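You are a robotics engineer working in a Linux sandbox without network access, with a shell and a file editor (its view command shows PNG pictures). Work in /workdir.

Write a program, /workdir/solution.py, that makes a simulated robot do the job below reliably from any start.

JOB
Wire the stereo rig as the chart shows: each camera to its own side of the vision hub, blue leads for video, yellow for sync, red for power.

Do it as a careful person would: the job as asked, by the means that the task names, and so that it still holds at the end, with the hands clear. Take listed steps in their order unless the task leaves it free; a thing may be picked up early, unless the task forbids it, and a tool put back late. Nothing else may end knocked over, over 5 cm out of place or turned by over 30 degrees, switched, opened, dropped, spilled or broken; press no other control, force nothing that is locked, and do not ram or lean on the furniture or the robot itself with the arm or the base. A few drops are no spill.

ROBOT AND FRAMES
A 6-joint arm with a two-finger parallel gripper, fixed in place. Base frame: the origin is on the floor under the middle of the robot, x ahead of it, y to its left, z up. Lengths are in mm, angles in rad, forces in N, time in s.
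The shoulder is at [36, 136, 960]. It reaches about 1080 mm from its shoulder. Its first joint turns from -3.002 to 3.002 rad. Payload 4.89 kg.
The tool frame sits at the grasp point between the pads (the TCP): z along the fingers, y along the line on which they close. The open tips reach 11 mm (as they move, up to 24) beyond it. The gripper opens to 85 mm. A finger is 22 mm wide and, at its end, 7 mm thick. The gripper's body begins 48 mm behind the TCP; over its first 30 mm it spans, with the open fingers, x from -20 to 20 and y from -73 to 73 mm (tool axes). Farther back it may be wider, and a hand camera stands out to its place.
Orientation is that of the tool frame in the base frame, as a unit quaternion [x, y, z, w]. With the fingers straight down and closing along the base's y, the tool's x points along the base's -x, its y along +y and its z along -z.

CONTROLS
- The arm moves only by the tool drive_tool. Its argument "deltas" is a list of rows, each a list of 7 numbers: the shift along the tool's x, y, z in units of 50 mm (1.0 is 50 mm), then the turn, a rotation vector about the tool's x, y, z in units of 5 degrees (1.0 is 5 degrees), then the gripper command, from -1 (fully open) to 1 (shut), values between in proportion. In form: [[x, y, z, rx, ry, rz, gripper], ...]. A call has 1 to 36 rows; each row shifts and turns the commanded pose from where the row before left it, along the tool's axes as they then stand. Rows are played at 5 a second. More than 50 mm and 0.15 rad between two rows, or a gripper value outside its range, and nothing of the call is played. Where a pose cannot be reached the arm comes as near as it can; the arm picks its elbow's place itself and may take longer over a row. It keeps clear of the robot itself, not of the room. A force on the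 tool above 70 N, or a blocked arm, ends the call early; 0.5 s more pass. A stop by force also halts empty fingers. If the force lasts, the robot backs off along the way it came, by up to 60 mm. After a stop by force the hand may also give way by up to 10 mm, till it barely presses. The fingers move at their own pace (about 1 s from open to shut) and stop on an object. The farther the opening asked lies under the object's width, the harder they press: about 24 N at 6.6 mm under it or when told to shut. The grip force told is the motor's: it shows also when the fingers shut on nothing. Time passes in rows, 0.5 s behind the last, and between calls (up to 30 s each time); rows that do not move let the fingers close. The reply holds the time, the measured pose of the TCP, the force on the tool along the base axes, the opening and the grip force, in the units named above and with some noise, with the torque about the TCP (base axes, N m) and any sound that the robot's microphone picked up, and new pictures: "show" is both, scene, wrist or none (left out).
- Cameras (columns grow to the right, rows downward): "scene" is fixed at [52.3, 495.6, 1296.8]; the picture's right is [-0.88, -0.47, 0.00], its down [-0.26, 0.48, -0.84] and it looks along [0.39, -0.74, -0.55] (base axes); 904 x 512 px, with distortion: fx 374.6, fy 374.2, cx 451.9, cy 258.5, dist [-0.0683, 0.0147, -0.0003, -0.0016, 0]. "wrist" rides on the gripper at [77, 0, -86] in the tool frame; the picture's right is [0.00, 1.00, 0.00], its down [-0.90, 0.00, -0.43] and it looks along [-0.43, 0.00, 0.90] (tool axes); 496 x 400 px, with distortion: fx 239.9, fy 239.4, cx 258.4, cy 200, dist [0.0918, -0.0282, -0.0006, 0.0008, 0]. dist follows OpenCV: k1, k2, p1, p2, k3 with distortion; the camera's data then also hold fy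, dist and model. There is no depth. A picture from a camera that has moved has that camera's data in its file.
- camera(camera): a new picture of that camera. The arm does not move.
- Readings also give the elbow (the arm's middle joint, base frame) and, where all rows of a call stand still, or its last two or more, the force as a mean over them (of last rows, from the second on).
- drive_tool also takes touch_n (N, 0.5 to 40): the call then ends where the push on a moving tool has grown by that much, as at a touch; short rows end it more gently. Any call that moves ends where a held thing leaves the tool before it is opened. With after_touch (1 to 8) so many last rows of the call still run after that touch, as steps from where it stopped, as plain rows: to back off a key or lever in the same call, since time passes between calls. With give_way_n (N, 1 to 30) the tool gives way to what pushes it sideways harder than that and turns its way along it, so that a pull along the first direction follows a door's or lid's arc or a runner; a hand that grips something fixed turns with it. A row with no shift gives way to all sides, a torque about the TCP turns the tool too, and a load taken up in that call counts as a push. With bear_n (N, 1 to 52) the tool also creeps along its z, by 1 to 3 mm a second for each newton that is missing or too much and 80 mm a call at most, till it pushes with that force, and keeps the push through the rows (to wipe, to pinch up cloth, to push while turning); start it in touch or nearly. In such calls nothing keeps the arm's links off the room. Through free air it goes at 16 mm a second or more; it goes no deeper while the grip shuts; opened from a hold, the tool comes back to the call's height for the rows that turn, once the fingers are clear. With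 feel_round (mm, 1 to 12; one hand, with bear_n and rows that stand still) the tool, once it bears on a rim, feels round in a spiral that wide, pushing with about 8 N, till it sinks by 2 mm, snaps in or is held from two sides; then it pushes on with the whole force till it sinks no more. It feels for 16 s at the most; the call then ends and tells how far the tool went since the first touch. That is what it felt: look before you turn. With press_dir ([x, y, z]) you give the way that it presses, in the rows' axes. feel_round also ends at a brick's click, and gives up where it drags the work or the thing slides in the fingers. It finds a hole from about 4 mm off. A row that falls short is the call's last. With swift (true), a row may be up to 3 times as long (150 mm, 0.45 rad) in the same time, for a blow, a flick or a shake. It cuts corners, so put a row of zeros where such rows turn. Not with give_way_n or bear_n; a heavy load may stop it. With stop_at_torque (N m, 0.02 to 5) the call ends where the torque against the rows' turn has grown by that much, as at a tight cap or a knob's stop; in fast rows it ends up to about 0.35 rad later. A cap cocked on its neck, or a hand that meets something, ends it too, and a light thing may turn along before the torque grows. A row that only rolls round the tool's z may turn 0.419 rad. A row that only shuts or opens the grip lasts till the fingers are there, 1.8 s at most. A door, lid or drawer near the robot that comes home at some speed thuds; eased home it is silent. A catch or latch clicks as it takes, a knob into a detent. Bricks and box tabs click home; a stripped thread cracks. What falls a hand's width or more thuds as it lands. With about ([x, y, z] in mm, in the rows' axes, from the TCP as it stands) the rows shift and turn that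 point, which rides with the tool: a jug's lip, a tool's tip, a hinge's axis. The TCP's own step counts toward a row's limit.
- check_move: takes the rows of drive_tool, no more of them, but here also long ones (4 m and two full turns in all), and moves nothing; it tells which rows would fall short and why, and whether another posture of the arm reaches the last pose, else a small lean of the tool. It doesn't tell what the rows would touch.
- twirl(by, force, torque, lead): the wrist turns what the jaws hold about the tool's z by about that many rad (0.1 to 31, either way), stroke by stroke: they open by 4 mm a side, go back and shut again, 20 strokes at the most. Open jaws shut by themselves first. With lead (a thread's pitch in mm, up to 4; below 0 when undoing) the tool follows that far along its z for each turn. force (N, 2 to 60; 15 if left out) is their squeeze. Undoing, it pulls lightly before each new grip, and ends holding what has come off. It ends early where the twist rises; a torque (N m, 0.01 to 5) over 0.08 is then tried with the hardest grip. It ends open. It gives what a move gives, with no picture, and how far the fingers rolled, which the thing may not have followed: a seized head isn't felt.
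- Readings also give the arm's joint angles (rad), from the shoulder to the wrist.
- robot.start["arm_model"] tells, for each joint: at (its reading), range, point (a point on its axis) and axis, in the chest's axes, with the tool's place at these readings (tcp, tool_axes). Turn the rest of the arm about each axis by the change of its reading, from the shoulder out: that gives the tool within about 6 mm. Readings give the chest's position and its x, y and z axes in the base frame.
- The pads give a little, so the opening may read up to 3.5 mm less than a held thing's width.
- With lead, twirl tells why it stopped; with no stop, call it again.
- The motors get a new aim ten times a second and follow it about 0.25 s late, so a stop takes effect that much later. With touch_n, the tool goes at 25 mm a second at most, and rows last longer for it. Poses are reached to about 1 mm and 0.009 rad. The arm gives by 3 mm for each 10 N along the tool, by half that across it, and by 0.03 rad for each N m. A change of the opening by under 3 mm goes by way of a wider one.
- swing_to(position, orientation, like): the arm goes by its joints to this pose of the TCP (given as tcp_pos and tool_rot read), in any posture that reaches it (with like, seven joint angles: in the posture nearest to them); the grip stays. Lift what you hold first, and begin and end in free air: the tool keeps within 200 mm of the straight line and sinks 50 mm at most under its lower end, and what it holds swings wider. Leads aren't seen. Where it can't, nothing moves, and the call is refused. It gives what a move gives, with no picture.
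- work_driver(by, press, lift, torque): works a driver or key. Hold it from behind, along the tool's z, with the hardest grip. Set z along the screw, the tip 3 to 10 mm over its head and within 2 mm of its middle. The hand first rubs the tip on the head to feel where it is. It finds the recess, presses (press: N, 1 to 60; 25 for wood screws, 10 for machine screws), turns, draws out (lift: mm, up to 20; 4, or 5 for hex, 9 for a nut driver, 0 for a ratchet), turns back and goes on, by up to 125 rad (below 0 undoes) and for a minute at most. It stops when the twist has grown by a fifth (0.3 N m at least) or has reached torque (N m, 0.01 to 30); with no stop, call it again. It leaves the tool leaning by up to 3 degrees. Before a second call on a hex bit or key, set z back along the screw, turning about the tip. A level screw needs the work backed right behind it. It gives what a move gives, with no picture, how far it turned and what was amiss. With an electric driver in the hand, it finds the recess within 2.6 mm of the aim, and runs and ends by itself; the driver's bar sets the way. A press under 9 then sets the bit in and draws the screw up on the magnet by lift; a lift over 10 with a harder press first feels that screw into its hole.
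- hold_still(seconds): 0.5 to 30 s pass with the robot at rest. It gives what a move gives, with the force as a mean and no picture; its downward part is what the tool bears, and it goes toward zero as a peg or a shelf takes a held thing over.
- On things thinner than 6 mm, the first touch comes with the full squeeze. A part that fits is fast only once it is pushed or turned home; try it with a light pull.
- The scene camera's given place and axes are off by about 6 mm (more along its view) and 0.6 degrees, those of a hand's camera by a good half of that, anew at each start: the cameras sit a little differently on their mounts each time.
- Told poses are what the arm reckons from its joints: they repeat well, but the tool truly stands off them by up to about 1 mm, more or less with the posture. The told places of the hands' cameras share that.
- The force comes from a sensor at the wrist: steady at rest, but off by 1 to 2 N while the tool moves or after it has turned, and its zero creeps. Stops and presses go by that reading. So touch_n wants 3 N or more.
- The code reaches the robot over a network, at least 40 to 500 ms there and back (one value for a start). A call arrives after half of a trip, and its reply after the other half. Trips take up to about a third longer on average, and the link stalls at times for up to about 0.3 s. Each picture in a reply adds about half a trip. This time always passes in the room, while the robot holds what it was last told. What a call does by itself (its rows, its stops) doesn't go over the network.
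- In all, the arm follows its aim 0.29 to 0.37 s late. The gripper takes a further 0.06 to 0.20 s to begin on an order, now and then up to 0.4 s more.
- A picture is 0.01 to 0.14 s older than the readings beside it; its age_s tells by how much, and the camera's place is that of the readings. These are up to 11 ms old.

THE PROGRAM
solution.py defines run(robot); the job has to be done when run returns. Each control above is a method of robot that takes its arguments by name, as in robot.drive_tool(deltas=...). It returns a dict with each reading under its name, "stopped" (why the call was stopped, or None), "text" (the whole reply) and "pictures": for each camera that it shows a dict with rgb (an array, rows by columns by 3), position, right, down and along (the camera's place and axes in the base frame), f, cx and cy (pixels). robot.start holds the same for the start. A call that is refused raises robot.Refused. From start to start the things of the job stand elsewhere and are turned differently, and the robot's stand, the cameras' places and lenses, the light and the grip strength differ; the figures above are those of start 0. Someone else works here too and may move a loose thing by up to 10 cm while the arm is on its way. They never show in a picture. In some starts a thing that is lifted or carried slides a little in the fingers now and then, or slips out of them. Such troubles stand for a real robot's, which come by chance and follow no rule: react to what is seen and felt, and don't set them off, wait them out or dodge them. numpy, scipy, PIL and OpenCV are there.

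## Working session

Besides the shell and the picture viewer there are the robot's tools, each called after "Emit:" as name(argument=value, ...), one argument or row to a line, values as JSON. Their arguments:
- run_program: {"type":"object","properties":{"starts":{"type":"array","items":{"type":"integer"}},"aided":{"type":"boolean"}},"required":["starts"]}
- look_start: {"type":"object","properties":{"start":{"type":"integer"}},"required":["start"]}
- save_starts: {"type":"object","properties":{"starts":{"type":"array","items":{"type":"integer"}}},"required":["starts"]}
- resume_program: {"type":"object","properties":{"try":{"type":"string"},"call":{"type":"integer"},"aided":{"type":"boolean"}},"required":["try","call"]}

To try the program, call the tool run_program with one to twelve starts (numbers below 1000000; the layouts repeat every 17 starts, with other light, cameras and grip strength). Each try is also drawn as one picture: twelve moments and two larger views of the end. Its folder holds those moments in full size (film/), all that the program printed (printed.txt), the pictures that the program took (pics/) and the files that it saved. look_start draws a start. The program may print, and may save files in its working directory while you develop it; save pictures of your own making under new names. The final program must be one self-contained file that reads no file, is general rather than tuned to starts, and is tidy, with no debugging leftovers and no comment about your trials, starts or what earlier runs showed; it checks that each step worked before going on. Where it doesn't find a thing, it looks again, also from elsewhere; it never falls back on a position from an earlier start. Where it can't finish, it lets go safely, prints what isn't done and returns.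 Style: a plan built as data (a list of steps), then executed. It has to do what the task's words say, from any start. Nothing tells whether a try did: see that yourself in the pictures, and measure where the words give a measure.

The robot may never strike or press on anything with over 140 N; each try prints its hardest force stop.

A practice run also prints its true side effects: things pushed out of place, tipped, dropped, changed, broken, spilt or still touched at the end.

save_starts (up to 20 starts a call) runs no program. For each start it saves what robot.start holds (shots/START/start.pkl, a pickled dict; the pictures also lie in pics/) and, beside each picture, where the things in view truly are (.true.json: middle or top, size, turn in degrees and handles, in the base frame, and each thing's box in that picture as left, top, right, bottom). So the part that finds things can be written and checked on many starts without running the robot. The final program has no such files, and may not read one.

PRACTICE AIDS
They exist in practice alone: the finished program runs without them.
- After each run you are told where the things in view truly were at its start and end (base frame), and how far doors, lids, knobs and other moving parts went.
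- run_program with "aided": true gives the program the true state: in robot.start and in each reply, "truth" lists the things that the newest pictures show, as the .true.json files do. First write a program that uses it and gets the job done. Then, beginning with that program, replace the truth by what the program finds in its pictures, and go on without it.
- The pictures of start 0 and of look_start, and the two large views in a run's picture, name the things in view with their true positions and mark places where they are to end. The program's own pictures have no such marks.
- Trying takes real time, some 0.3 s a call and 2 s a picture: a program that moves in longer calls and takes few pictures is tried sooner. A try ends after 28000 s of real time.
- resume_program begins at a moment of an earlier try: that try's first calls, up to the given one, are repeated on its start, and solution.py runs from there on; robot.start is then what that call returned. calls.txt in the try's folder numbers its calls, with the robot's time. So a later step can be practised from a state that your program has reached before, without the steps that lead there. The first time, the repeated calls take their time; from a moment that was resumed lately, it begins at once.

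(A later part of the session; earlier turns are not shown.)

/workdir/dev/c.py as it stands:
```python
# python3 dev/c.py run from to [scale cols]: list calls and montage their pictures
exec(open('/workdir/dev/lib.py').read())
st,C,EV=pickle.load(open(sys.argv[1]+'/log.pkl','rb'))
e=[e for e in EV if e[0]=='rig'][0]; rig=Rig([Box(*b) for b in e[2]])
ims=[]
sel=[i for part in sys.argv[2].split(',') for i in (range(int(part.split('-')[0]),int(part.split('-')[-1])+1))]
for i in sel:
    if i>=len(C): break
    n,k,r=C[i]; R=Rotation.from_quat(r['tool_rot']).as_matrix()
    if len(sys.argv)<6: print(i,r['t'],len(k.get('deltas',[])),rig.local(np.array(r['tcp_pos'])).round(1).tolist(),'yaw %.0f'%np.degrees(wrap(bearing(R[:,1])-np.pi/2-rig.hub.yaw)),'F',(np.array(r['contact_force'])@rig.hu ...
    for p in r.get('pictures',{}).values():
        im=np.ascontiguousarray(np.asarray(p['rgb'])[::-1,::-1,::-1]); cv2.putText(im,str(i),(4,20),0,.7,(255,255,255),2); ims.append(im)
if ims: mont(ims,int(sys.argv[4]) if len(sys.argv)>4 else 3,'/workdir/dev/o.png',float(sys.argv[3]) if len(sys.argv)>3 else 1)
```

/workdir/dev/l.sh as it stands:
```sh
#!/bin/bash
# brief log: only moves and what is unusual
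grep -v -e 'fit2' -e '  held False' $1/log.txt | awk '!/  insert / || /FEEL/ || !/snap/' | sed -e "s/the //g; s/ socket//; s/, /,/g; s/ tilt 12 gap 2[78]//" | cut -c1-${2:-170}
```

Emit:
run_program(
  starts=[4,9,16],
  aided=true,
)

```text
start 4: the program ran to its end; ended at 1303 s after 465 calls; force stops 0; side effects: none; picture: runs/015_start4/film.png
truly, at the start (base frame, mm): yellow sync lead middle [636.0, 294.0, 744.0]; yellow sync plug middle [637.0, 125.0, 748.0], turned 177.0 degrees; yellow sync plug middle [639.0, 462.0, 747.0], turned -2.0 degrees; red power lead middle [650.0, 217.0, 744.0]; red power plug middle [640.0, 50.0, 747.0], turned 178.0 degrees; red power plug middle [664.0, 383.0, 747.0], turned -3.0 degrees; blue video lead middle [760.0, 209.0, 743.0]; blue video plug middle [746.0, 41.0, 747.0], turned 172.0 degrees; blue video plug middle [794.0, 377.0, 747.0], turned -8.0 degrees; blue video lead middle [712.0, -235.0, 743.0]; blue video plug middle [726.0, -66.0, 747.0], turned -5.0 degrees; blue video plug middle [697.0, -405.0, 747.0], turned 175.0 degrees; yellow sync lead middle [638.0, -217.0, 743.0]; yellow sync plug middle [633.0, -47.0, 747.0], turned 1.0 degrees; yellow sync plug middle [641.0, -388.0, 747.0], turned -179.0 degrees; red power lead middle [762.0, -301.0, 743.0]
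truly, at the end (base frame, mm): yellow sync lead middle [684.0, 134.0, 763.0]; yellow sync plug middle [768.0, 55.0, 780.0], turned -90.0 degrees; yellow sync plug middle [768.0, 235.0, 780.0], turned -90.0 degrees; red power lead middle [704.0, 140.0, 768.0]; red power plug middle [766.0, 20.0, 780.0], turned -90.0 degrees; red power plug middle [765.0, 269.0, 780.0], turned -87.0 degrees; blue video lead middle [703.0, 43.0, 779.0]; blue video plug middle [767.0, 90.0, 780.0], turned 91.0 degrees; blue video plug middle [639.0, -17.0, 752.0], turned -8.0 degrees; blue video lead middle [718.0, -78.0, 784.0]; blue video plug middle [767.0, -89.0, 780.0], turned -91.0 degrees; blue video plug middle [762.0, -194.0, 780.0], turned -106.0 degrees; yellow sync lead middle [684.0, -142.0, 764.0]; yellow sync plug middle [768.0, -55.0, 780.0], turned -90.0 degrees; yellow sync plug middle [768.0, -235.0, 780.0], turned -90.0 degrees; red power lead middle [698.0, -147.0, 765.0]
Setback (connect the left camera's blue lead): a finger came down on something.
Setback (connect the left camera's blue lead): the pin did not enter the hub's left blue socket.
Setback (connect the left camera's blue lead): the fingers did not close on the right thing.
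Setback (connect the right camera's blue lead): the fingers did not close on the right thing.
Setback (connect the left camera's blue lead): the fingers did not close on the right thing.
Setback (connect the left camera's blue lead): the fingers did not close on the right thing.
Setback (connect the left camera's blue lead): the pin did not enter the left camera's blue socket.
Setback (connect the left camera's blue lead): the plug is no longer where it was seen.
Setback (connect the left camera's blue lead): the plug is no longer where it was seen.
Setback (connect the left camera's blue lead): the plug is no longer where it was seen.
Setback (connect the left camera's blue lead): the plug is no longer where it was seen.
Setback (connect the left camera's blue lead): the plug is no longer where it was seen.
Setback (connect the left camera's blue lead): the plug is no longer where it was seen.
Setback (connect the left camera's blue lead): seen from close by, the lead cannot be pinched there.
Setback (connect the left camera's blue lead): the plug is no longer where it was seen.
Setback (connect the left camera's blue lead): the plug is no longer where it was seen.
Setback (connect the left camera's blue lead): seen from close by, the lead cannot be pinched there.
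Setback (connect the left camera's blue lead): the plug is no longer where it was seen.
Setback (connect the left camera's blue lead): the plug is no longer where it was seen.
Not done: connect the left camera's blue lead; check the plugs.

start 9: the program ran to its end; ended at 665 s after 222 calls; force stops 0; side effects: none; picture: runs/015_start9/film.png
truly, at the start (base frame, mm): yellow sync lead middle [676.0, 389.0, 743.0]; yellow sync plug middle [656.0, 220.0, 747.0], turned 173.0 degrees; yellow sync plug middle [695.0, 559.0, 747.0], turned -7.0 degrees; red power lead middle [758.0, 385.0, 743.0]; red power plug middle [699.0, 227.0, 747.0], turned 160.0 degrees; red power plug middle [815.0, 543.0, 747.0], turned -20.0 degrees; blue video lead middle [843.0, 361.0, 744.0]; blue video plug middle [811.0, 193.0, 747.0], turned 164.0 degrees; blue video plug middle [908.0, 519.0, 747.0], turned -16.0 degrees; blue video lead middle [635.0, -21.0, 743.0]; blue video plug middle [617.0, 148.0, 747.0], turned 6.0 degrees; blue video plug middle [653.0, -190.0, 747.0], turned -174.0 degrees; yellow sync lead middle [801.0, -74.0, 743.0]; yellow sync plug middle [784.0, 95.0, 747.0], turned 6.0 degrees; yellow sync plug middle [818.0, -244.0, 747.0], turned -174.0 degrees; red power lead middle [777.0, -170.0, 743.0]
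truly, at the end (base frame, mm): yellow sync lead middle [732.0, 247.0, 766.0]; yellow sync plug middle [818.0, 155.0, 780.0], turned -90.0 degrees; yellow sync plug middle [818.0, 335.0, 780.0], turned -90.0 degrees; red power lead middle [750.0, 243.0, 767.0]; red power plug middle [816.0, 120.0, 780.0], turned -90.0 degrees; red power plug middle [815.0, 370.0, 780.0], turned -89.0 degrees; blue video lead middle [722.0, 248.0, 763.0]; blue video plug middle [817.0, 190.0, 780.0], turned -90.0 degrees; blue video plug middle [817.0, 301.0, 780.0], turned -90.0 degrees; blue video lead middle [724.0, -36.0, 765.0]; blue video plug middle [817.0, 11.0, 780.0], turned -90.0 degrees; blue video plug middle [817.0, -100.0, 780.0], turned -90.0 degrees; yellow sync lead middle [734.0, -42.0, 761.0]; yellow sync plug middle [818.0, 45.0, 780.0], turned -90.0 degrees; yellow sync plug middle [818.0, -135.0, 780.0], turned -90.0 degrees; red power lead middle [754.0, -45.0, 768.0]
Setback (connect the right camera's yellow lead): a finger came down on something.
All six leads are plugged in.

start 16: the program ran to its end; ended at 1303 s after 422 calls; force stops 0; side effects: none; picture: runs/015_start16/film.png
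truly, at the start (base frame, mm): yellow sync lead middle [689.0, 395.0, 743.0]; yellow sync plug middle [672.0, 225.0, 747.0], turned 175.0 degrees; yellow sync plug middle [705.0, 565.0, 747.0], turned -5.0 degrees; red power lead middle [855.0, 456.0, 743.0]; red power plug middle [866.0, 287.0, 747.0], turned 180.0 degrees; red power plug middle [867.0, 623.0, 747.0], turned 0.0 degrees; blue video lead middle [858.0, 282.0, 743.0]; blue video plug middle [851.0, 112.0, 747.0], turned 178.0 degrees; blue video plug middle [864.0, 452.0, 747.0], turned -2.0 degrees; blue video lead middle [692.0, -115.0, 744.0]; blue video plug middle [680.0, 50.0, 748.0], turned 1.0 degrees; blue video plug middle [681.0, -290.0, 747.0], turned -180.0 degrees; yellow sync lead middle [755.0, -39.0, 743.0]; yellow sync plug middle [759.0, 131.0, 747.0], turned -1.0 degrees; yellow sync plug middle [751.0, -210.0, 747.0], turned 179.0 degrees; red power lead middle [703.0, 42.0, 743.0]
truly, at the end (base frame, mm): yellow sync lead middle [782.0, 298.0, 769.0]; yellow sync plug middle [868.0, 205.0, 780.0], turned -90.0 degrees; yellow sync plug middle [868.0, 385.0, 780.0], turned -90.0 degrees; red power lead middle [800.0, 293.0, 768.0]; red power plug middle [866.0, 170.0, 780.0], turned -91.0 degrees; red power plug middle [866.0, 420.0, 780.0], turned -90.0 degrees; blue video lead middle [773.0, 297.0, 760.0]; blue video plug middle [867.0, 240.0, 780.0], turned -90.0 degrees; blue video plug middle [867.0, 350.0, 779.0], turned -89.0 degrees; blue video lead middle [799.0, -7.0, 769.0]; blue video plug middle [867.0, 60.0, 780.0], turned -90.0 degrees; blue video plug middle [867.0, -50.0, 781.0], turned 90.0 degrees; yellow sync lead middle [786.0, 4.0, 764.0]; yellow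 sync plug middle [868.0, 95.0, 780.0], turned -90.0 degrees; yellow sync plug middle [868.0, -85.0, 780.0], turned -90.0 degrees; red power lead middle [805.0, 5.0, 770.0]
Setback (connect the right camera's blue lead): the fingers did not close on the right thing.
Setback (connect the right camera's blue lead): the fingers did not close on the right thing.
Setback (connect the right camera's blue lead): the lead caught on something.
Setback (connect the right camera's blue lead): the fingers did not close on the right thing.
Setback (connect the right camera's blue lead): the plug is no longer where it was seen.
Setback (connect the right camera's blue lead): the plug is no longer where it was seen.
All six leads are plugged in.
```

```bash
cd /workdir; dev/l.sh runs/015_start4 150 | head -90
```

```text
[9 21s] rig [7.788e+02 3.000e-01 7.812e+02] [ 1.4010e+00  2.2000e-01 -1.0768e+01  0.0000e+00  7.0000e-03  6.0000e-03]
[11 27s] SHIFT 0.7 right boot at [-55. -94.] by [-42.  42.] lean 13 b[-83,-405,8]@-94 b[-53,-68,8]@85
[21 54s] PLUG -0.2 r[-42,-134,8]@106 -> hub's right red mate r[51,-459,8]@-73
[36 92s] PLUG 1.4 y[-146,-48,8]@91 -> hub's right yellow tilt 12 gap 22 mate y[-139,-387,8]@-89
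[50 127s] PLUG 1.9 b[16,376,7]@81 -> left camera's blue mate b[-32,40,8]@-97
[65 167s] PLUG 1.4 r[-139,46,8]@-91 -> hub's left red mate r[-114,383,8]@86
[80 202s] SHIFT 2.1 left cable at [-116.  142.] by [  0. 125.] lean 0 b[-41,18,8]@-48 b[-13,200,41]@-0
[90 234s] SHIFT 2.4 right boot at [ -71. -246.] by [ 0. 90.] lean 0 r[-63,-272,8]@-73 r[-13,-20,41]@0
[100 260s] PLUG -0.6 r[-65,-183,8]@-65 -> right camera's red mate r[-13,-20,41]@0
[115 296s] PLUG 1.0 b[-96,-25,8]@85 -> hub's right blue tilt 12 gap 23 mate b[-81,-366,8]@-84
[130 330s] PLUG 3.1 y[-159,66,8]@-104 -> hub's left yellow mate y[-141,404,8]@88
[145 366s] SHIFT 5.0 left boot at [-148.  222.] by [-55. -23.] lean 0 r[-143,247,8]@77 r[-13,20,41]@0
[155 392s] SHIFT 6.2 left boot at [-120.  120.] by [  0. 165.] lean 0 b[-111,94,8]@-68 b[-13,200,41]@-0
[165 420s] PLUG 1.4 r[-199,225,8]@85 -> left camera's red mate r[-13,20,41]@0
[179 458s] PLUG 1.6 b[-152,243,8]@-105 -> hub's left blue mate b[-13,200,41]@-0
[180 462s]   ROLL
[182 466s]   TROUBLE take a finger came down on something gap 11.5
[185 477s] PLUG 2.8 b[-153,243,8]@-108 -> hub's left blue mate b[-13,200,41]@-0
[186 482s]   ROLL
[190 487s]   heard thud
[196 508s] PLUG 1.4 b[-186,53,8]@-80 -> hub's left blue mate b[-13,200,41]@-0
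[204 548s]   insert  [-10.6,-0.1,-0.5]!F-2 FEEL[-10.5,2.0,-2.7]F-5
[204 548s]   TROUBLE enter pin did not enter hub's left blue gap 14.8
[205 550s]   PUT DOWN
[206 550s]   heard pop
[210 576s]   seen right camera [None,0.0,0.0]
[210 576s]   PRESS right camera's yellow
[213 581s]   TROUBLE take fingers did not close on right thing gap 0.0
[217 590s]   survey views 2 plugs 4 of 4 leads [(None,'blue'),('right','blue'),('left','yellow'),('right','yellow')]
[220 598s]   survey views 5 plugs 4 of 4 leads [(None,'blue'),('right','blue'),('left','yellow'),('right','yellow')]
[220 598s] PLUG 6.4 y[-131,236,8]@50 -> left camera's yellow mate y[-13,55,41]@0
[221 604s]   survey views 6 plugs 4 of 4 leads [(None,'blue'),('right','blue'),('left','yellow'),('right','yellow')]
[234 634s] PLUG 1.5 b[-178,-134,8]@-79 -> hub's left blue mate b[-13,200,41]@-0
[235 637s]   ROLL
[245 664s]   survey views 2 plugs 3 of 3 leads [('right','blue'),(None,'blue'),('right','yellow')]
[248 671s]   survey views 5 plugs 3 of 3 leads [(None,'blue'),('right','blue'),('right','yellow')]
[248 671s] PLUG 8.1 y[-155,-320,8]@-96 -> right camera's yellow mate y[-13,-55,41]@0
[249 676s]   survey views 6 plugs 3 of 3 leads [('right','blue'),(None,'blue'),('right','yellow')]
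[263 708s]   survey views 2 plugs 2 of 2 leads [('right','blue'),(None,'blue')]
[266 715s]   survey views 5 plugs 2 of 2 leads [(None,'blue'),('right','blue')]
[266 715s] SHIFT 10.2 right cable at [-109. -298.] by [-42.  42.] lean 0 b[-88,-340,3]@-62 b[-13,-90,41]@0
[267 719s]   survey views 6 plugs 2 of 2 leads [('right','blue'),(None,'blue')]
[276 740s]   survey views 2 plugs 2 of 2 leads [('right','blue'),(None,'blue')]
[279 748s]   survey views 5 plugs 2 of 2 leads [(None,'blue'),('right','blue')]
[279 748s] SHIFT 11.3 right cable at [-158. -222.] by [ 0. 60.] lean 0 b[-138,-293,3]@-68 b[-13,-90,41]@0
[280 752s]   survey views 6 plugs 2 of 2 leads [('right','blue'),(None,'blue')]
[289 774s]   survey views 2 plugs 2 of 2 leads [('right','blue'),(None,'blue')]
[292 784s]   survey views 5 plugs 2 of 2 leads [(None,'blue'),('right','blue')]
[292 784s] SHIFT 4.6 right cable at [-178. -212.] by [ 23. -55.] lean 0 b[-176,-273,3]@-90 b[-13,-90,41]@0
[293 788s]   survey views 6 plugs 2 of 2 leads [('right','blue'),(None,'blue')]
[302 809s]   survey views 2 plugs 2 of 2 leads [('right','blue'),(None,'blue')]
[305 819s]   survey views 5 plugs 2 of 2 leads [(None,'blue'),('right','blue')]
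[305 819s] SHIFT 11.9 right cable at [-157. -256.] by [ 0. 60.] lean 0 b[-143,-302,3]@-70 b[-13,-90,41]@0
[306 823s]   survey views 6 plugs 2 of 2 leads [('right','blue'),(None,'blue')]
[315 844s]   survey views 2 plugs 2 of 2 leads [('right','blue'),(None,'blue')]
[318 852s]   survey views 5 plugs 2 of 2 leads [(None,'blue'),('right','blue')]
[318 852s] SHIFT 5.4 right cable at [-163. -214.] by [  0. -60.] lean 0 b[-133,-251,3]@-49 b[-13,-90,41]@0
[319 856s]   survey views 6 plugs 2 of 2 leads [('right','blue'),(None,'blue')]
[322 861s]   TROUBLE take fingers did not close on right thing gap 6.5
[326 873s]   survey views 2 plugs 2 of 2 leads [('right','blue'),(None,'blue')]
[329 881s]   survey views 5 plugs 2 of 2 leads [(None,'blue'),('right','blue')]
[329 881s] SHIFT 6.3 right cable at [-212. -200.] by [ 64. -64.] lean 0 b[-203,-246,3]@-76 b[-13,-90,41]@0
[330 885s]   survey views 6 plugs 2 of 2 leads [('right','blue'),(None,'blue')]
[339 908s]   survey views 2 plugs 2 of 2 leads [('right','blue'),(None,'blue')]
[342 917s]   survey views 5 plugs 2 of 2 leads [('right','blue'),(None,'blue')]
[342 917s] PLUG 8.8 b[-177,-295,8]@-86 -> right camera's blue tilt 12 gap 23 mate b[-13,-90,41]@0
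[343 921s]   survey views 6 plugs 2 of 2 leads [('right','blue'),(None,'blue')]
[357 955s]   survey views 2 plugs 1 of 1 leads [(None,'blue')]
[360 963s]   survey views 5 plugs 1 of 1 leads [(None,'blue')]
[361 966s]   seen right camera [0.0,1.0,0.0]
[362 969s]   seen hub [0.0,0.9,0.1,0.2,1.0,0.5]
[362 969s]   PRESS hub's left blue
[365 974s]   TROUBLE take fingers did not close on right thing gap 0.0
[369 984s]   survey views 2 plugs 1 of 1 leads [(None,'blue')]
[372 993s]   survey views 5 plugs 1 of 1 leads [(None,'blue')]
[373 996s]   seen left camera [0.6,1.4,11.4]
[373 996s]   PRESS left camera's blue
[376 1002s]   TROUBLE take fingers did not close on right thing gap 0.0
[380 1011s] PLUG 2.2 b[-208,-418,8]@-114 -> hub's left blue mate b[-156,-75,8]@86
[381 1015s]   ROLL
[392 1045s] PLUG 2.8 b[-161,-191,8]@74 -> hub's left blue mate b[-136,-78,8]@59
[407 1088s] PLUG 0.9 b[-141,-60,8]@69 -> left camera's blue tilt 12 gap 23 mate b[-13,90,41]@0
[415 1134s]   insert  [-11.6,-0.2,-0.5]!F-0 FEEL[-10.6,-4.4,1.5]F-9
[415 1134s]   TROUBLE enter pin did not enter left camera's blue gap 14.8
[416 1136s]   PUT DOWN
[422 1159s] PLUG 1.0 b[-202,90,8]@-144 -> left camera's blue mate b[-13,90,41]@0
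[423 1164s]   TROUBLE connect plug is no longer where it was seen gap 28.0
[425 1172s] PLUG 2.3 b[-201,90,8]@-144 -> left camera's blue mate b[-13,90,41]@0
[426 1177s]   TROUBLE connect plug is no longer where it was seen gap 28.0
[428 1185s] PLUG 3.6 b[-202,90,8]@-144 -> left camera's blue mate b[-13,90,41]@0
```

```bash
cd /workdir && python3 dev/sv.py runs/015_start4 0-420 1 3
```

```text
(no output)
```

View /workdir/dev/o.png

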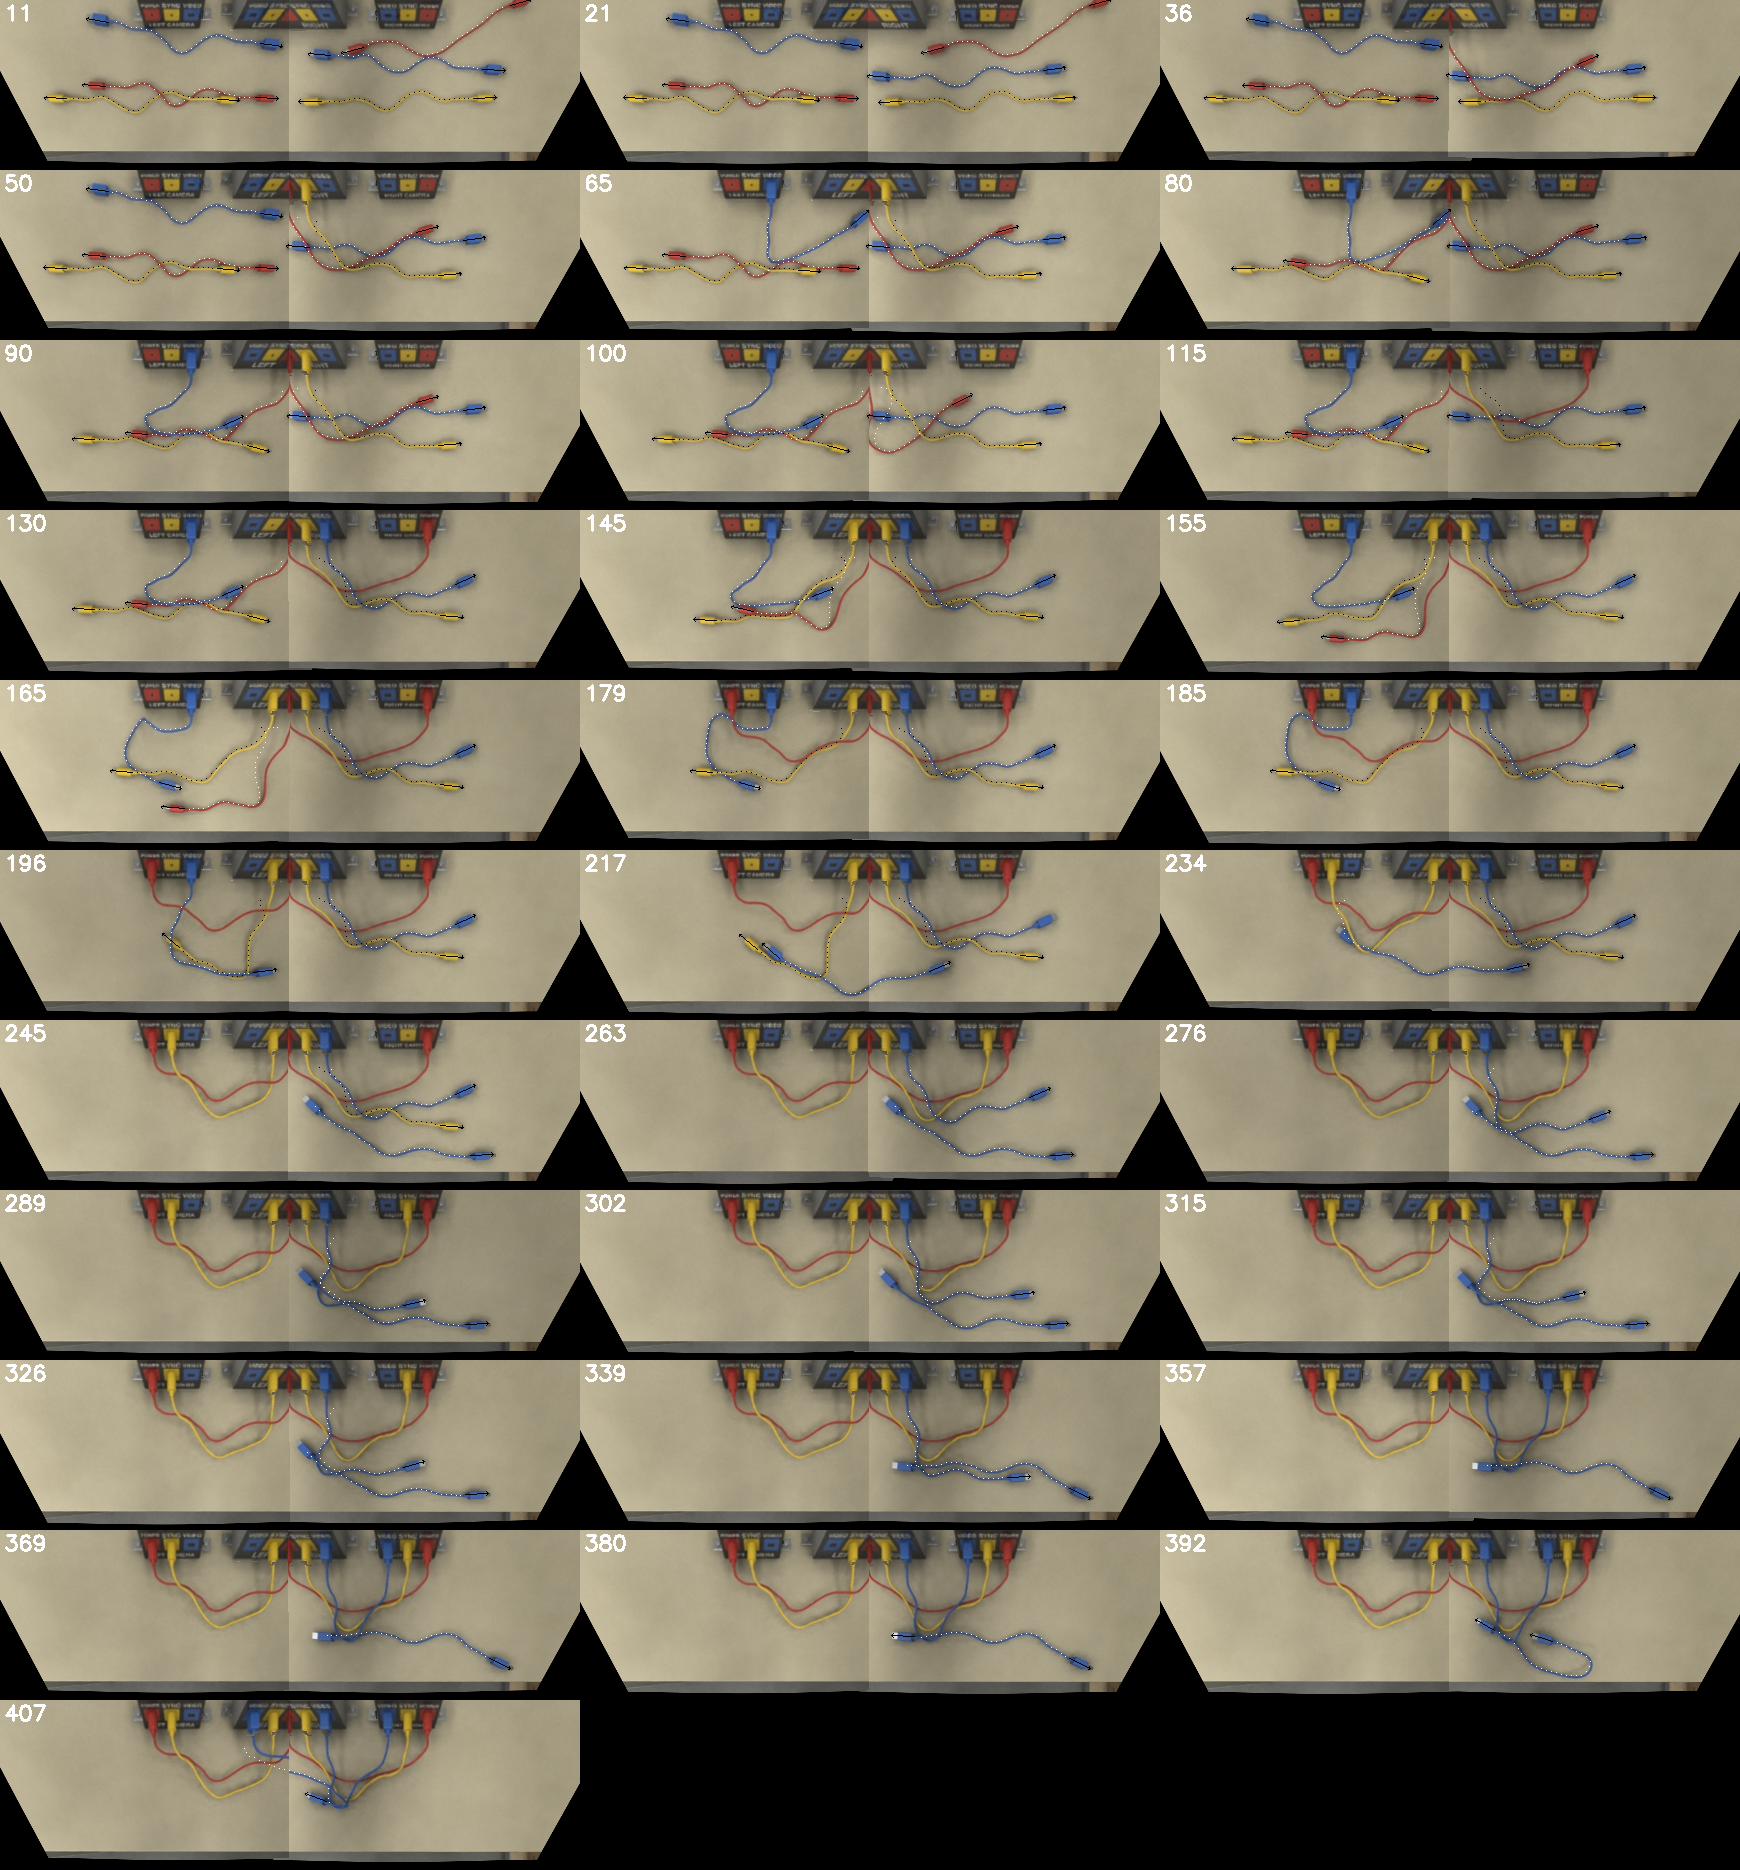

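```bash
cd /workdir && sed -i "s/grep -v -e 'fit2'/grep -v -e 'survey views [356]' -e 'fit2'/" dev/l.sh; dev/l.sh runs/015_start16 130 | head -60; python3 dev/sv.py runs/015_start16 0-420 1 3
```

```text
[9 26s] rig [880.8 148.1 783.5] [-8.620e-01 -2.813e+00  7.731e+00  0.000e+00  2.000e-03 -5.000e-03]
[11 32s] PLUG 1.2 y[-121,-20,8]@89 -> hub's right yellow mate y[-129,-358,8]@-91
[25 72s] SHIFT 1.5 left cable at [-51. 304.] by [-165.    0.] lean 0 r[-13,137,8]@-90 r[-12,476,8]@89
[35 108s] PLUG -0.6 b[-42,4,8]@-64 -> hub's left blue tilt 26 gap 23 mate b[-20,311,8]@49
[49 147s] PLUG 1.5 r[-86,177,8]@-47 -> hub's left red mate r[-95,432,8]@43
[62 190s] PLUG 1.2 r[-148,275,8]@82 -> left camera's red mate r[-13,20,41]@0
[75 229s] PLUG 2.0 y[-208,77,8]@-95 -> hub's left yellow mate y[-176,414,8]@84
[88 270s] PLUG 3.3 r[-159,59,8]@84 -> hub's right red mate r[-194,-276,8]@-97
[101 310s] PLUG 2.6 b[-199,-101,8]@91 -> hub's right blue mate b[-198,-438,8]@-90
[115 352s] SHIFT 5.6 right boot at [-137. -186.] by [-32.  13.] lean 0 r[-149,-209,8]@-117 r[-13,-20,41]@0
[125 382s] SHIFT 4.7 right boot at [-164. -172.] by [ -0. 125.] lean 0 r[-179,-195,8]@-123 r[-13,-20,41]@0
[135 416s]   survey views 2 plugs 4 of 5 leads [('left','blue'),('right','blue'),('left','yellow'),('right','yellow'),('right','re
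[138 425s] SHIFT 3.8 right boot at [-194.  -92.] by [23. 55.] lean 0 r[-196,-118,8]@-94 r[-13,-20,41]@0
[148 455s]   survey views 2 plugs 4 of 5 leads [('left','blue'),('right','blue'),('left','yellow'),('right','yellow'),('right','re
[151 464s] PLUG 1.4 r[-235,-98,8]@-112 -> right camera's red mate r[-13,-20,41]@0
[161 501s]   insert  [-10.1,-0.0,-0.1]!F0 FEEL[-0.8,0.1,-0.1]!F-1snap [-0.8,0.1,-0.1]F-11 [-0.8,0.0,-0.2]F-18
[165 512s]   survey views 2 plugs 3 of 4 leads [('left','blue'),('right','blue'),('left','yellow'),('right','yellow')]
[168 521s] SHIFT 7.1 left boot at [-40. 294.] by [-83.  34.] lean 26 b[-21,313,8]@44 b[-13,90,41]@0
[178 552s]   survey views 2 plugs 3 of 4 leads [('left','blue'),('right','blue'),('left','yellow'),('right','yellow')]
[181 561s] SHIFT 4.5 right cable at [-258. -136.] by [60. -0.] lean 0 b[-257,-183,3]@-88 b[-13,-90,41]@0
[185 572s]   TROUBLE take fingers did not close on right thing gap 0.0
[189 585s]   survey views 2 plugs 3 of 4 leads [('left','blue'),('right','blue'),('left','yellow'),('right','yellow')]
[192 595s] SHIFT 6.4 right cable at [-248. -126.] by [60. -0.] lean 0 b[-257,-183,3]@-88 b[-13,-90,41]@0
[202 623s]   survey views 2 plugs 3 of 4 leads [('left','blue'),('right','blue'),('left','yellow'),('right','yellow')]
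[205 632s] SHIFT 5.0 right cable at [-236. -117.] by [ 55. -23.] lean 0 b[-252,-167,3]@-84 b[-13,-90,41]@0
[215 659s]   survey views 2 plugs 3 of 4 leads [('left','blue'),('right','blue'),('left','yellow'),('right','yellow')]
[218 668s] SHIFT 5.5 right cable at [-232. -132.] by [60. -0.] lean 0 b[-256,-179,3]@-94 b[-13,-90,41]@0
[228 697s]   survey views 2 plugs 3 of 4 leads [('left','blue'),('right','blue'),('left','yellow'),('right','yellow')]
[231 707s] SHIFT 6.0 right cable at [-238. -126.] by [60. -0.] lean 0 b[-260,-177,3]@-97 b[-13,-90,41]@0
[241 735s]   survey views 2 plugs 3 of 4 leads [('left','blue'),('right','blue'),('left','yellow'),('right','yellow')]
[244 744s] SHIFT 7.2 right cable at [-182. -107.] by [ 48. 115.] lean 0 b[-254,-173,3]@-90 b[-13,-90,41]@0
[254 775s]   survey views 2 plugs 3 of 4 leads [('left','blue'),('right','blue'),('left','yellow'),('right','yellow')]
[257 785s] SHIFT 6.2 right cable at [-252.   22.] by [55. 23.] lean 0 b[-252,69,3]@85 b[-13,-90,41]@0
[261 796s]   TROUBLE take fingers did not close on right thing gap 0.0
[265 809s]   survey views 2 plugs 3 of 4 leads [('left','blue'),('right','blue'),('left','yellow'),('right','yellow')]
[268 820s] SHIFT 6.8 right cable at [-246.    4.] by [60. -0.] lean 0 b[-262,50,3]@110 b[-13,-90,41]@0
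[278 852s]   survey views 2 plugs 3 of 4 leads [('left','blue'),('right','blue'),('left','yellow'),('right','yellow')]
[281 861s] SHIFT 7.2 right cable at [-241.   -6.] by [90. -0.] lean 0 b[-265,36,3]@118 b[-13,-90,41]@0
[286 877s]   TROUBLE carry lead caught on something gap 2.4
[290 888s]   survey views 2 plugs 3 of 4 leads [('left','blue'),('right','blue'),('left','yellow'),('right','yellow')]
[293 898s] PLUG 8.1 b[-106,348,8]@68 -> left camera's blue mate b[-13,90,41]@0
[307 942s]   survey views 2 plugs 2 of 3 leads [('right','blue'),('left','yellow'),('right','yellow')]
[310 952s] SHIFT 8.2 right cable at [-208.  -38.] by [  63. -152.] lean 0 b[-273,-4,3]@159 b[-13,-90,41]@0
[320 983s]   survey views 2 plugs 2 of 3 leads [('right','blue'),('left','yellow'),('right','yellow')]
[323 992s] SHIFT 8.2 right cable at [-257. -166.] by [ 42. -42.] lean 0 b[-241,-211,3]@-67 b[-13,-90,41]@0
[327 1006s]   TROUBLE take fingers did not close on right thing gap 0.0
[331 1019s]   survey views 2 plugs 2 of 3 leads [('right','blue'),('left','yellow'),('right','yellow')]
[334 1028s] PLUG 8.3 y[-184,309,8]@102 -> left camera's yellow mate y[-13,55,41]@0
[348 1071s]   survey views 2 plugs 1 of 2 leads [('right','blue'),('right','yellow')]
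[351 1080s] PLUG 8.7 y[-138,-312,8]@-87 -> right camera's yellow mate y[-13,-55,41]@0
[365 1121s]   survey views 2 plugs 0 of 1 leads [('right','blue')]
[368 1131s] SHIFT 15.2 right cable at [-222. -156.] by [ 117. -117.] lean 0 b[-270,-152,3]@178 b[-13,-90,41]@0
[378 1163s] PLUG 7.9 b[-201,-294,8]@-161 -> right camera's blue mate b[-13,-90,41]@0
[379 1168s]   ROLL
[390 1202s] SHIFT 8.9 right boot at [-191.  -94.] by [25. 25.] lean 0 b[-191,-71,8]@90 b[-13,-90,41]@0
[391 1206s]   TROUBLE connect plug is no longer where it was seen gap 12.0
[393 1214s] SHIFT 10.1 right boot at [-191.  -94.] by [25. 25.] lean 0 b[-191,-71,8]@90 b[-13,-90,41]@0
[394 1218s]   TROUBLE connect plug is no longer where it was seen gap 12.0
[396 1225s] SHIFT 10.4 right cable at [-132.  -52.] by [ 55. -23.] lean 0 b[-190,-70,8]@91 b[-13,-90,41]@0
[406 1251s] PLUG 1.3 b[-195,2,8]@80 -> right camera's blue mate b[-13,-90,41]@0
```

View /workdir/dev/o.png

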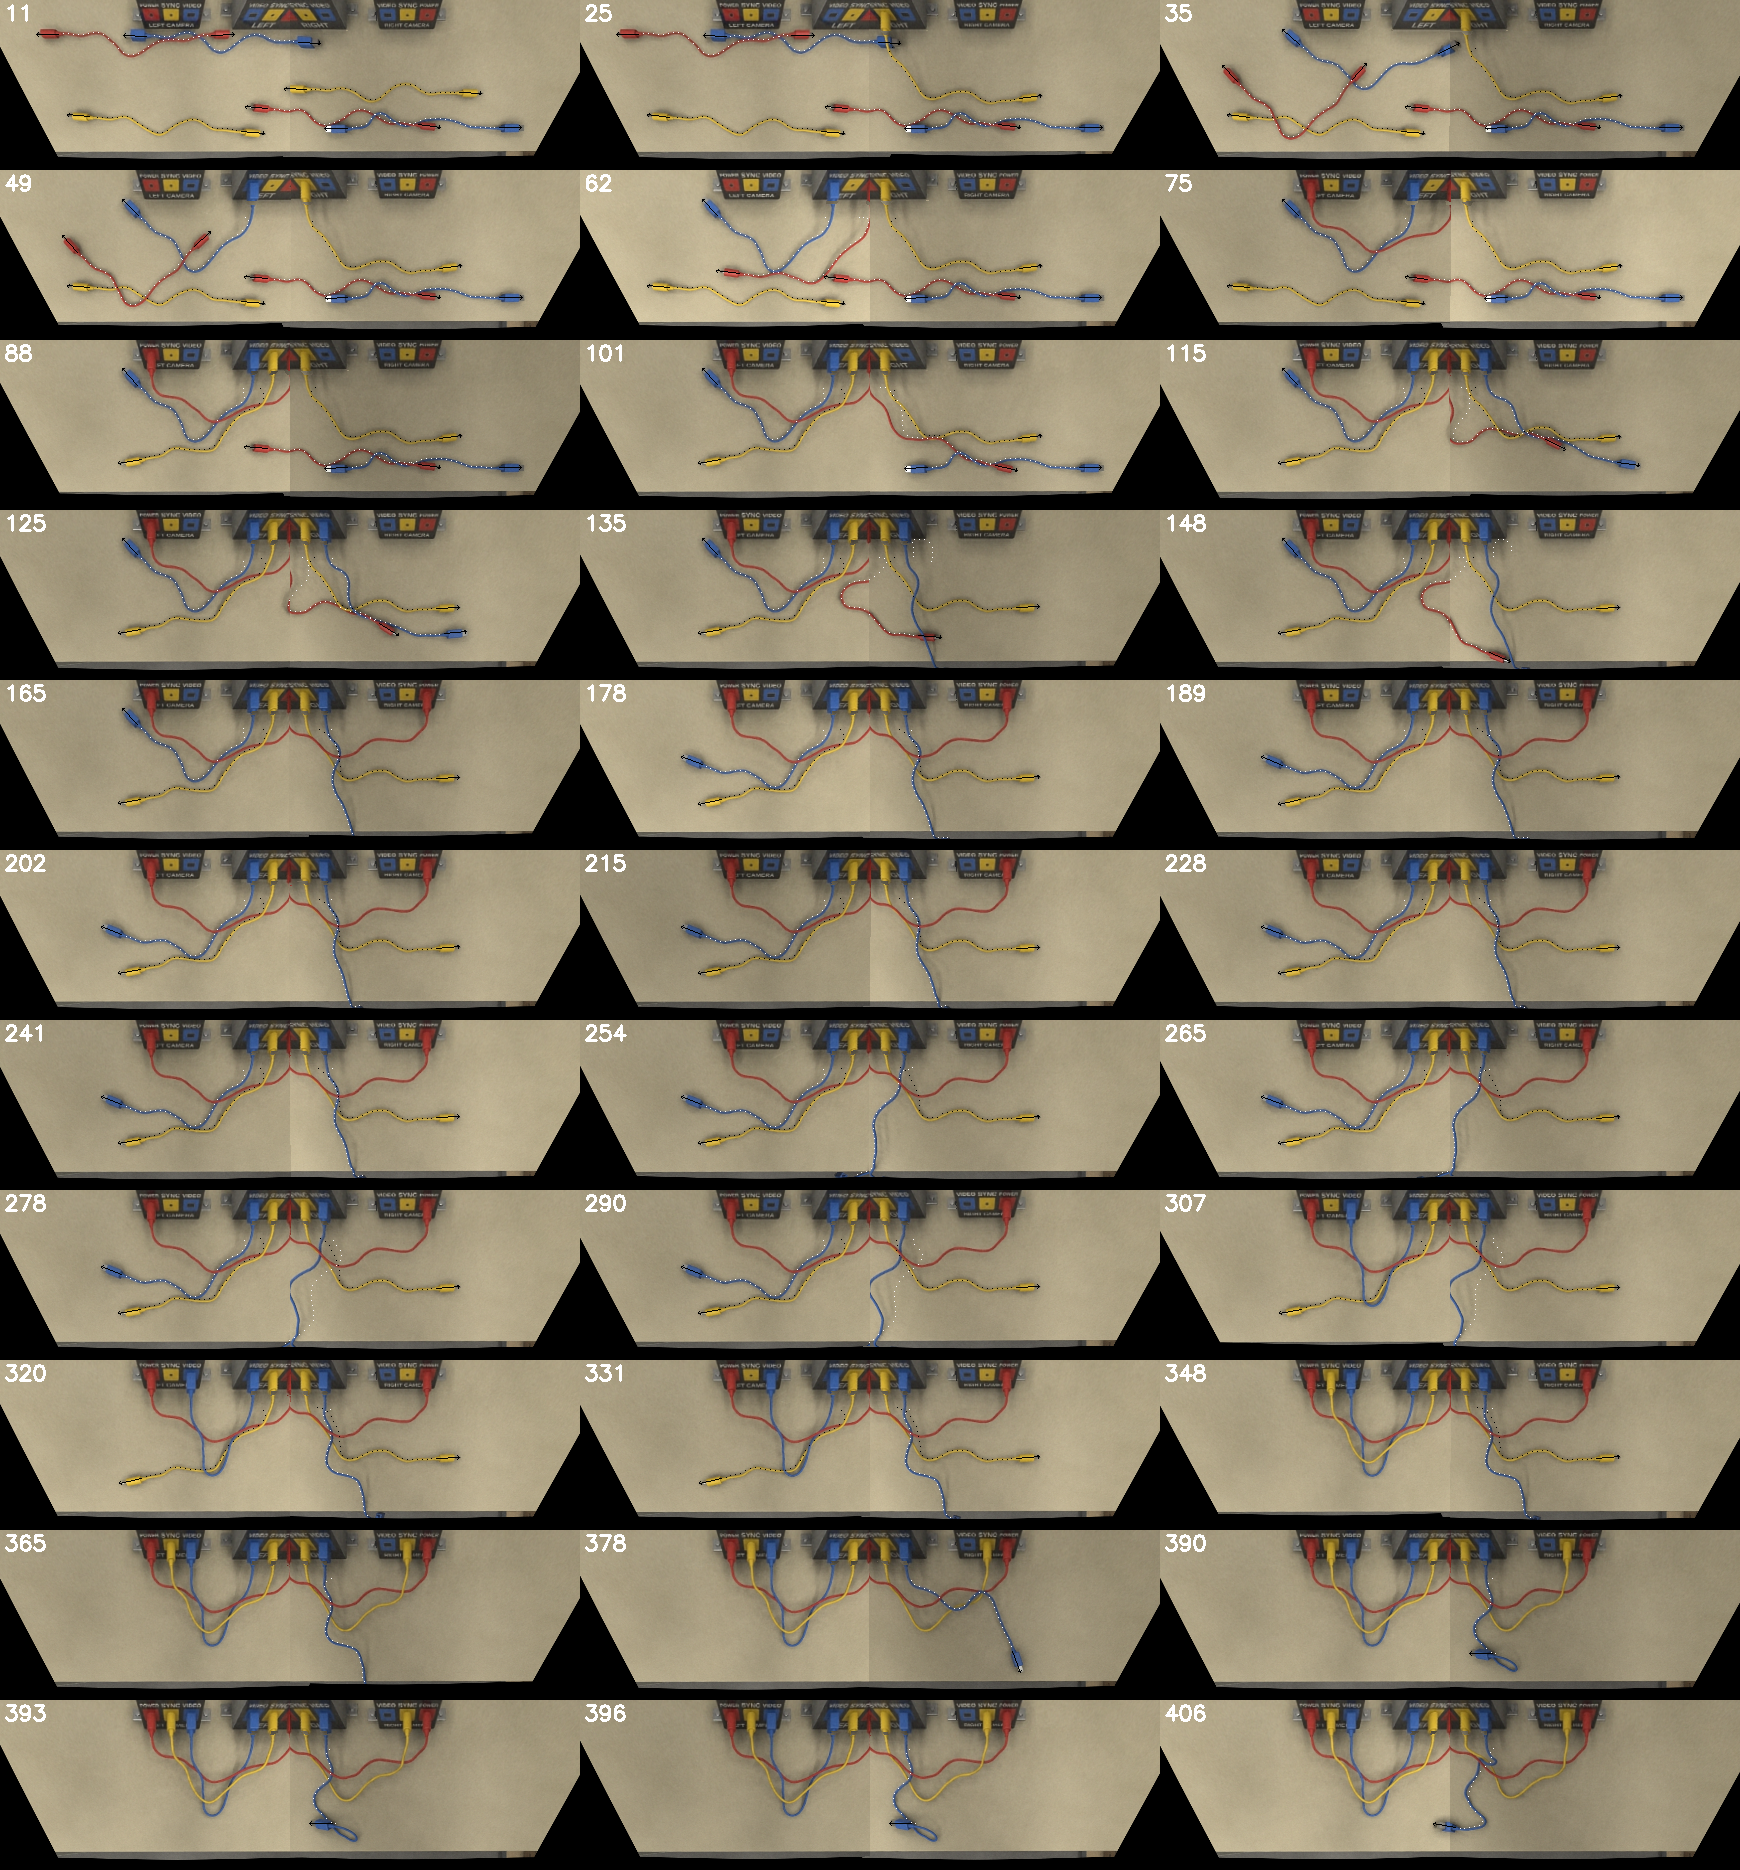

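```bash
cd /workdir && python3 dev/c.py runs/015_start4 179-193,196-200,204-210,372,422 0.7 5
```

```text
179 461.8 15 [-167.2, 197.8, 134.7] yaw -105 F [-0.1, -0.7, -2.2] gap 27.5  
180 464.3 6 [-163.5, 272.3, 45.1] yaw -107 F [1.3, 0.9, -2.0] gap 11.5  
181 466.2 6 [-156.3, 269.9, 33.2] yaw -108 F [0.2, -0.2, -0.9] gap 11.5  stopped in row 6: the force on the tool changed by as much a
182 470.5 3 [-168.3, 273.5, 121.4] yaw -108 F [0.3, -0.0, 0.2] gap 11.5  
183 474.1 15 [-139.7, 226.1, 263.7] yaw 0 F [-1.3, -0.7, 2.8] gap 85.2  
184 477.2 12 [-139.0, -225.5, 263.1] yaw 0 F [-1.0, -0.2, 2.9] gap 85.2  
185 481.7 16 [-167.0, 199.7, 137.1] yaw -108 F [-1.7, -0.2, 1.2] gap 28.0  
186 484.1 6 [-163.2, 273.9, 46.3] yaw -110 F [-0.2, 0.0, 0.7] gap 12.0  
187 486.0 6 [-154.0, 270.5, 27.7] yaw -110 F [-0.3, 1.0, -0.3] gap 12.0  
188 487.2 1 [-154.0, 270.5, 27.8] yaw -110 F [0.1, 0.4, 0.0] gap 8.5  
189 492.9 25 [-150.5, 75.0, 32.3] yaw -95 F [-5.8, -2.0, 1.3] gap 8.5 thud 
190 494.1 3 [-150.7, 75.0, 26.1] yaw -95 F [1.3, -0.8, 3.4] gap 8.5  
191 495.6 1 [-150.5, 74.9, 25.8] yaw -95 F [0.1, -0.5, 3.3] gap 11.2  
192 497.4 6 [-166.8, 76.7, 29.6] yaw -96 F [3.5, 1.2, -0.8] gap 10.8  
193 501.8 3 [-167.5, 76.8, 121.9] yaw -96 F [0.1, 0.2, -0.6] gap 11.2  
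196 511.6 12 [-178.4, 7.4, 135.5] yaw -80 F [0.9, -0.4, 0.2] gap 27.5  
197 513.8 6 [-189.4, 66.5, 47.9] yaw -80 F [1.0, 0.3, -0.5] gap 27.5  
198 515.9 7 [-188.6, 63.5, 25.9] yaw -80 F [-0.0, -0.2, 0.5] gap 27.5  
199 517.2 1 [-188.7, 63.5, 26.0] yaw -80 F [-0.2, -0.5, 0.8] gap 15.2  
200 526.3 17 [-72.2, 89.1, 60.7] yaw -0 F [1.0, 0.4, 1.1] gap 15.2  
204 549.9 1 [-71.0, 91.8, 58.5] yaw -0 F [0.2, -0.0, 0.9] gap 14.8  
205 562.2 20 [-180.6, -126.2, 87.7] yaw -81 F [-1.0, 0.2, -2.4] gap 15.2 pop stopped in row 16: the force on the tool changed by as much 
206 567.0 21 [-180.8, -126.1, 28.5] yaw -81 F [0.6, -0.3, 0.2] gap 15.2  
207 568.3 1 [-180.8, -126.1, 28.4] yaw -81 F [1.1, -0.1, 0.1] gap 22.8  
208 572.7 3 [-181.9, -121.1, 122.3] yaw -81 F [-1.1, -0.1, 0.2] gap 22.8  
209 575.9 13 [-40.8, -235.1, 112.2] yaw -0 F [-0.8, -0.2, 2.2] gap 85.2  
210 577.9 5 [-26.3, -234.5, 82.4] yaw -0 F [0.4, 0.4, 1.1] gap 23.5  
372 996.5 9 [-40.6, 234.3, 110.4] yaw 0 F [-0.7, 0.1, 0.9] gap 85.2  
422 1164.3 20 [-239.8, 62.3, 135.5] yaw -144 F [-1.3, -0.1, -3.6] gap 28.0  
```

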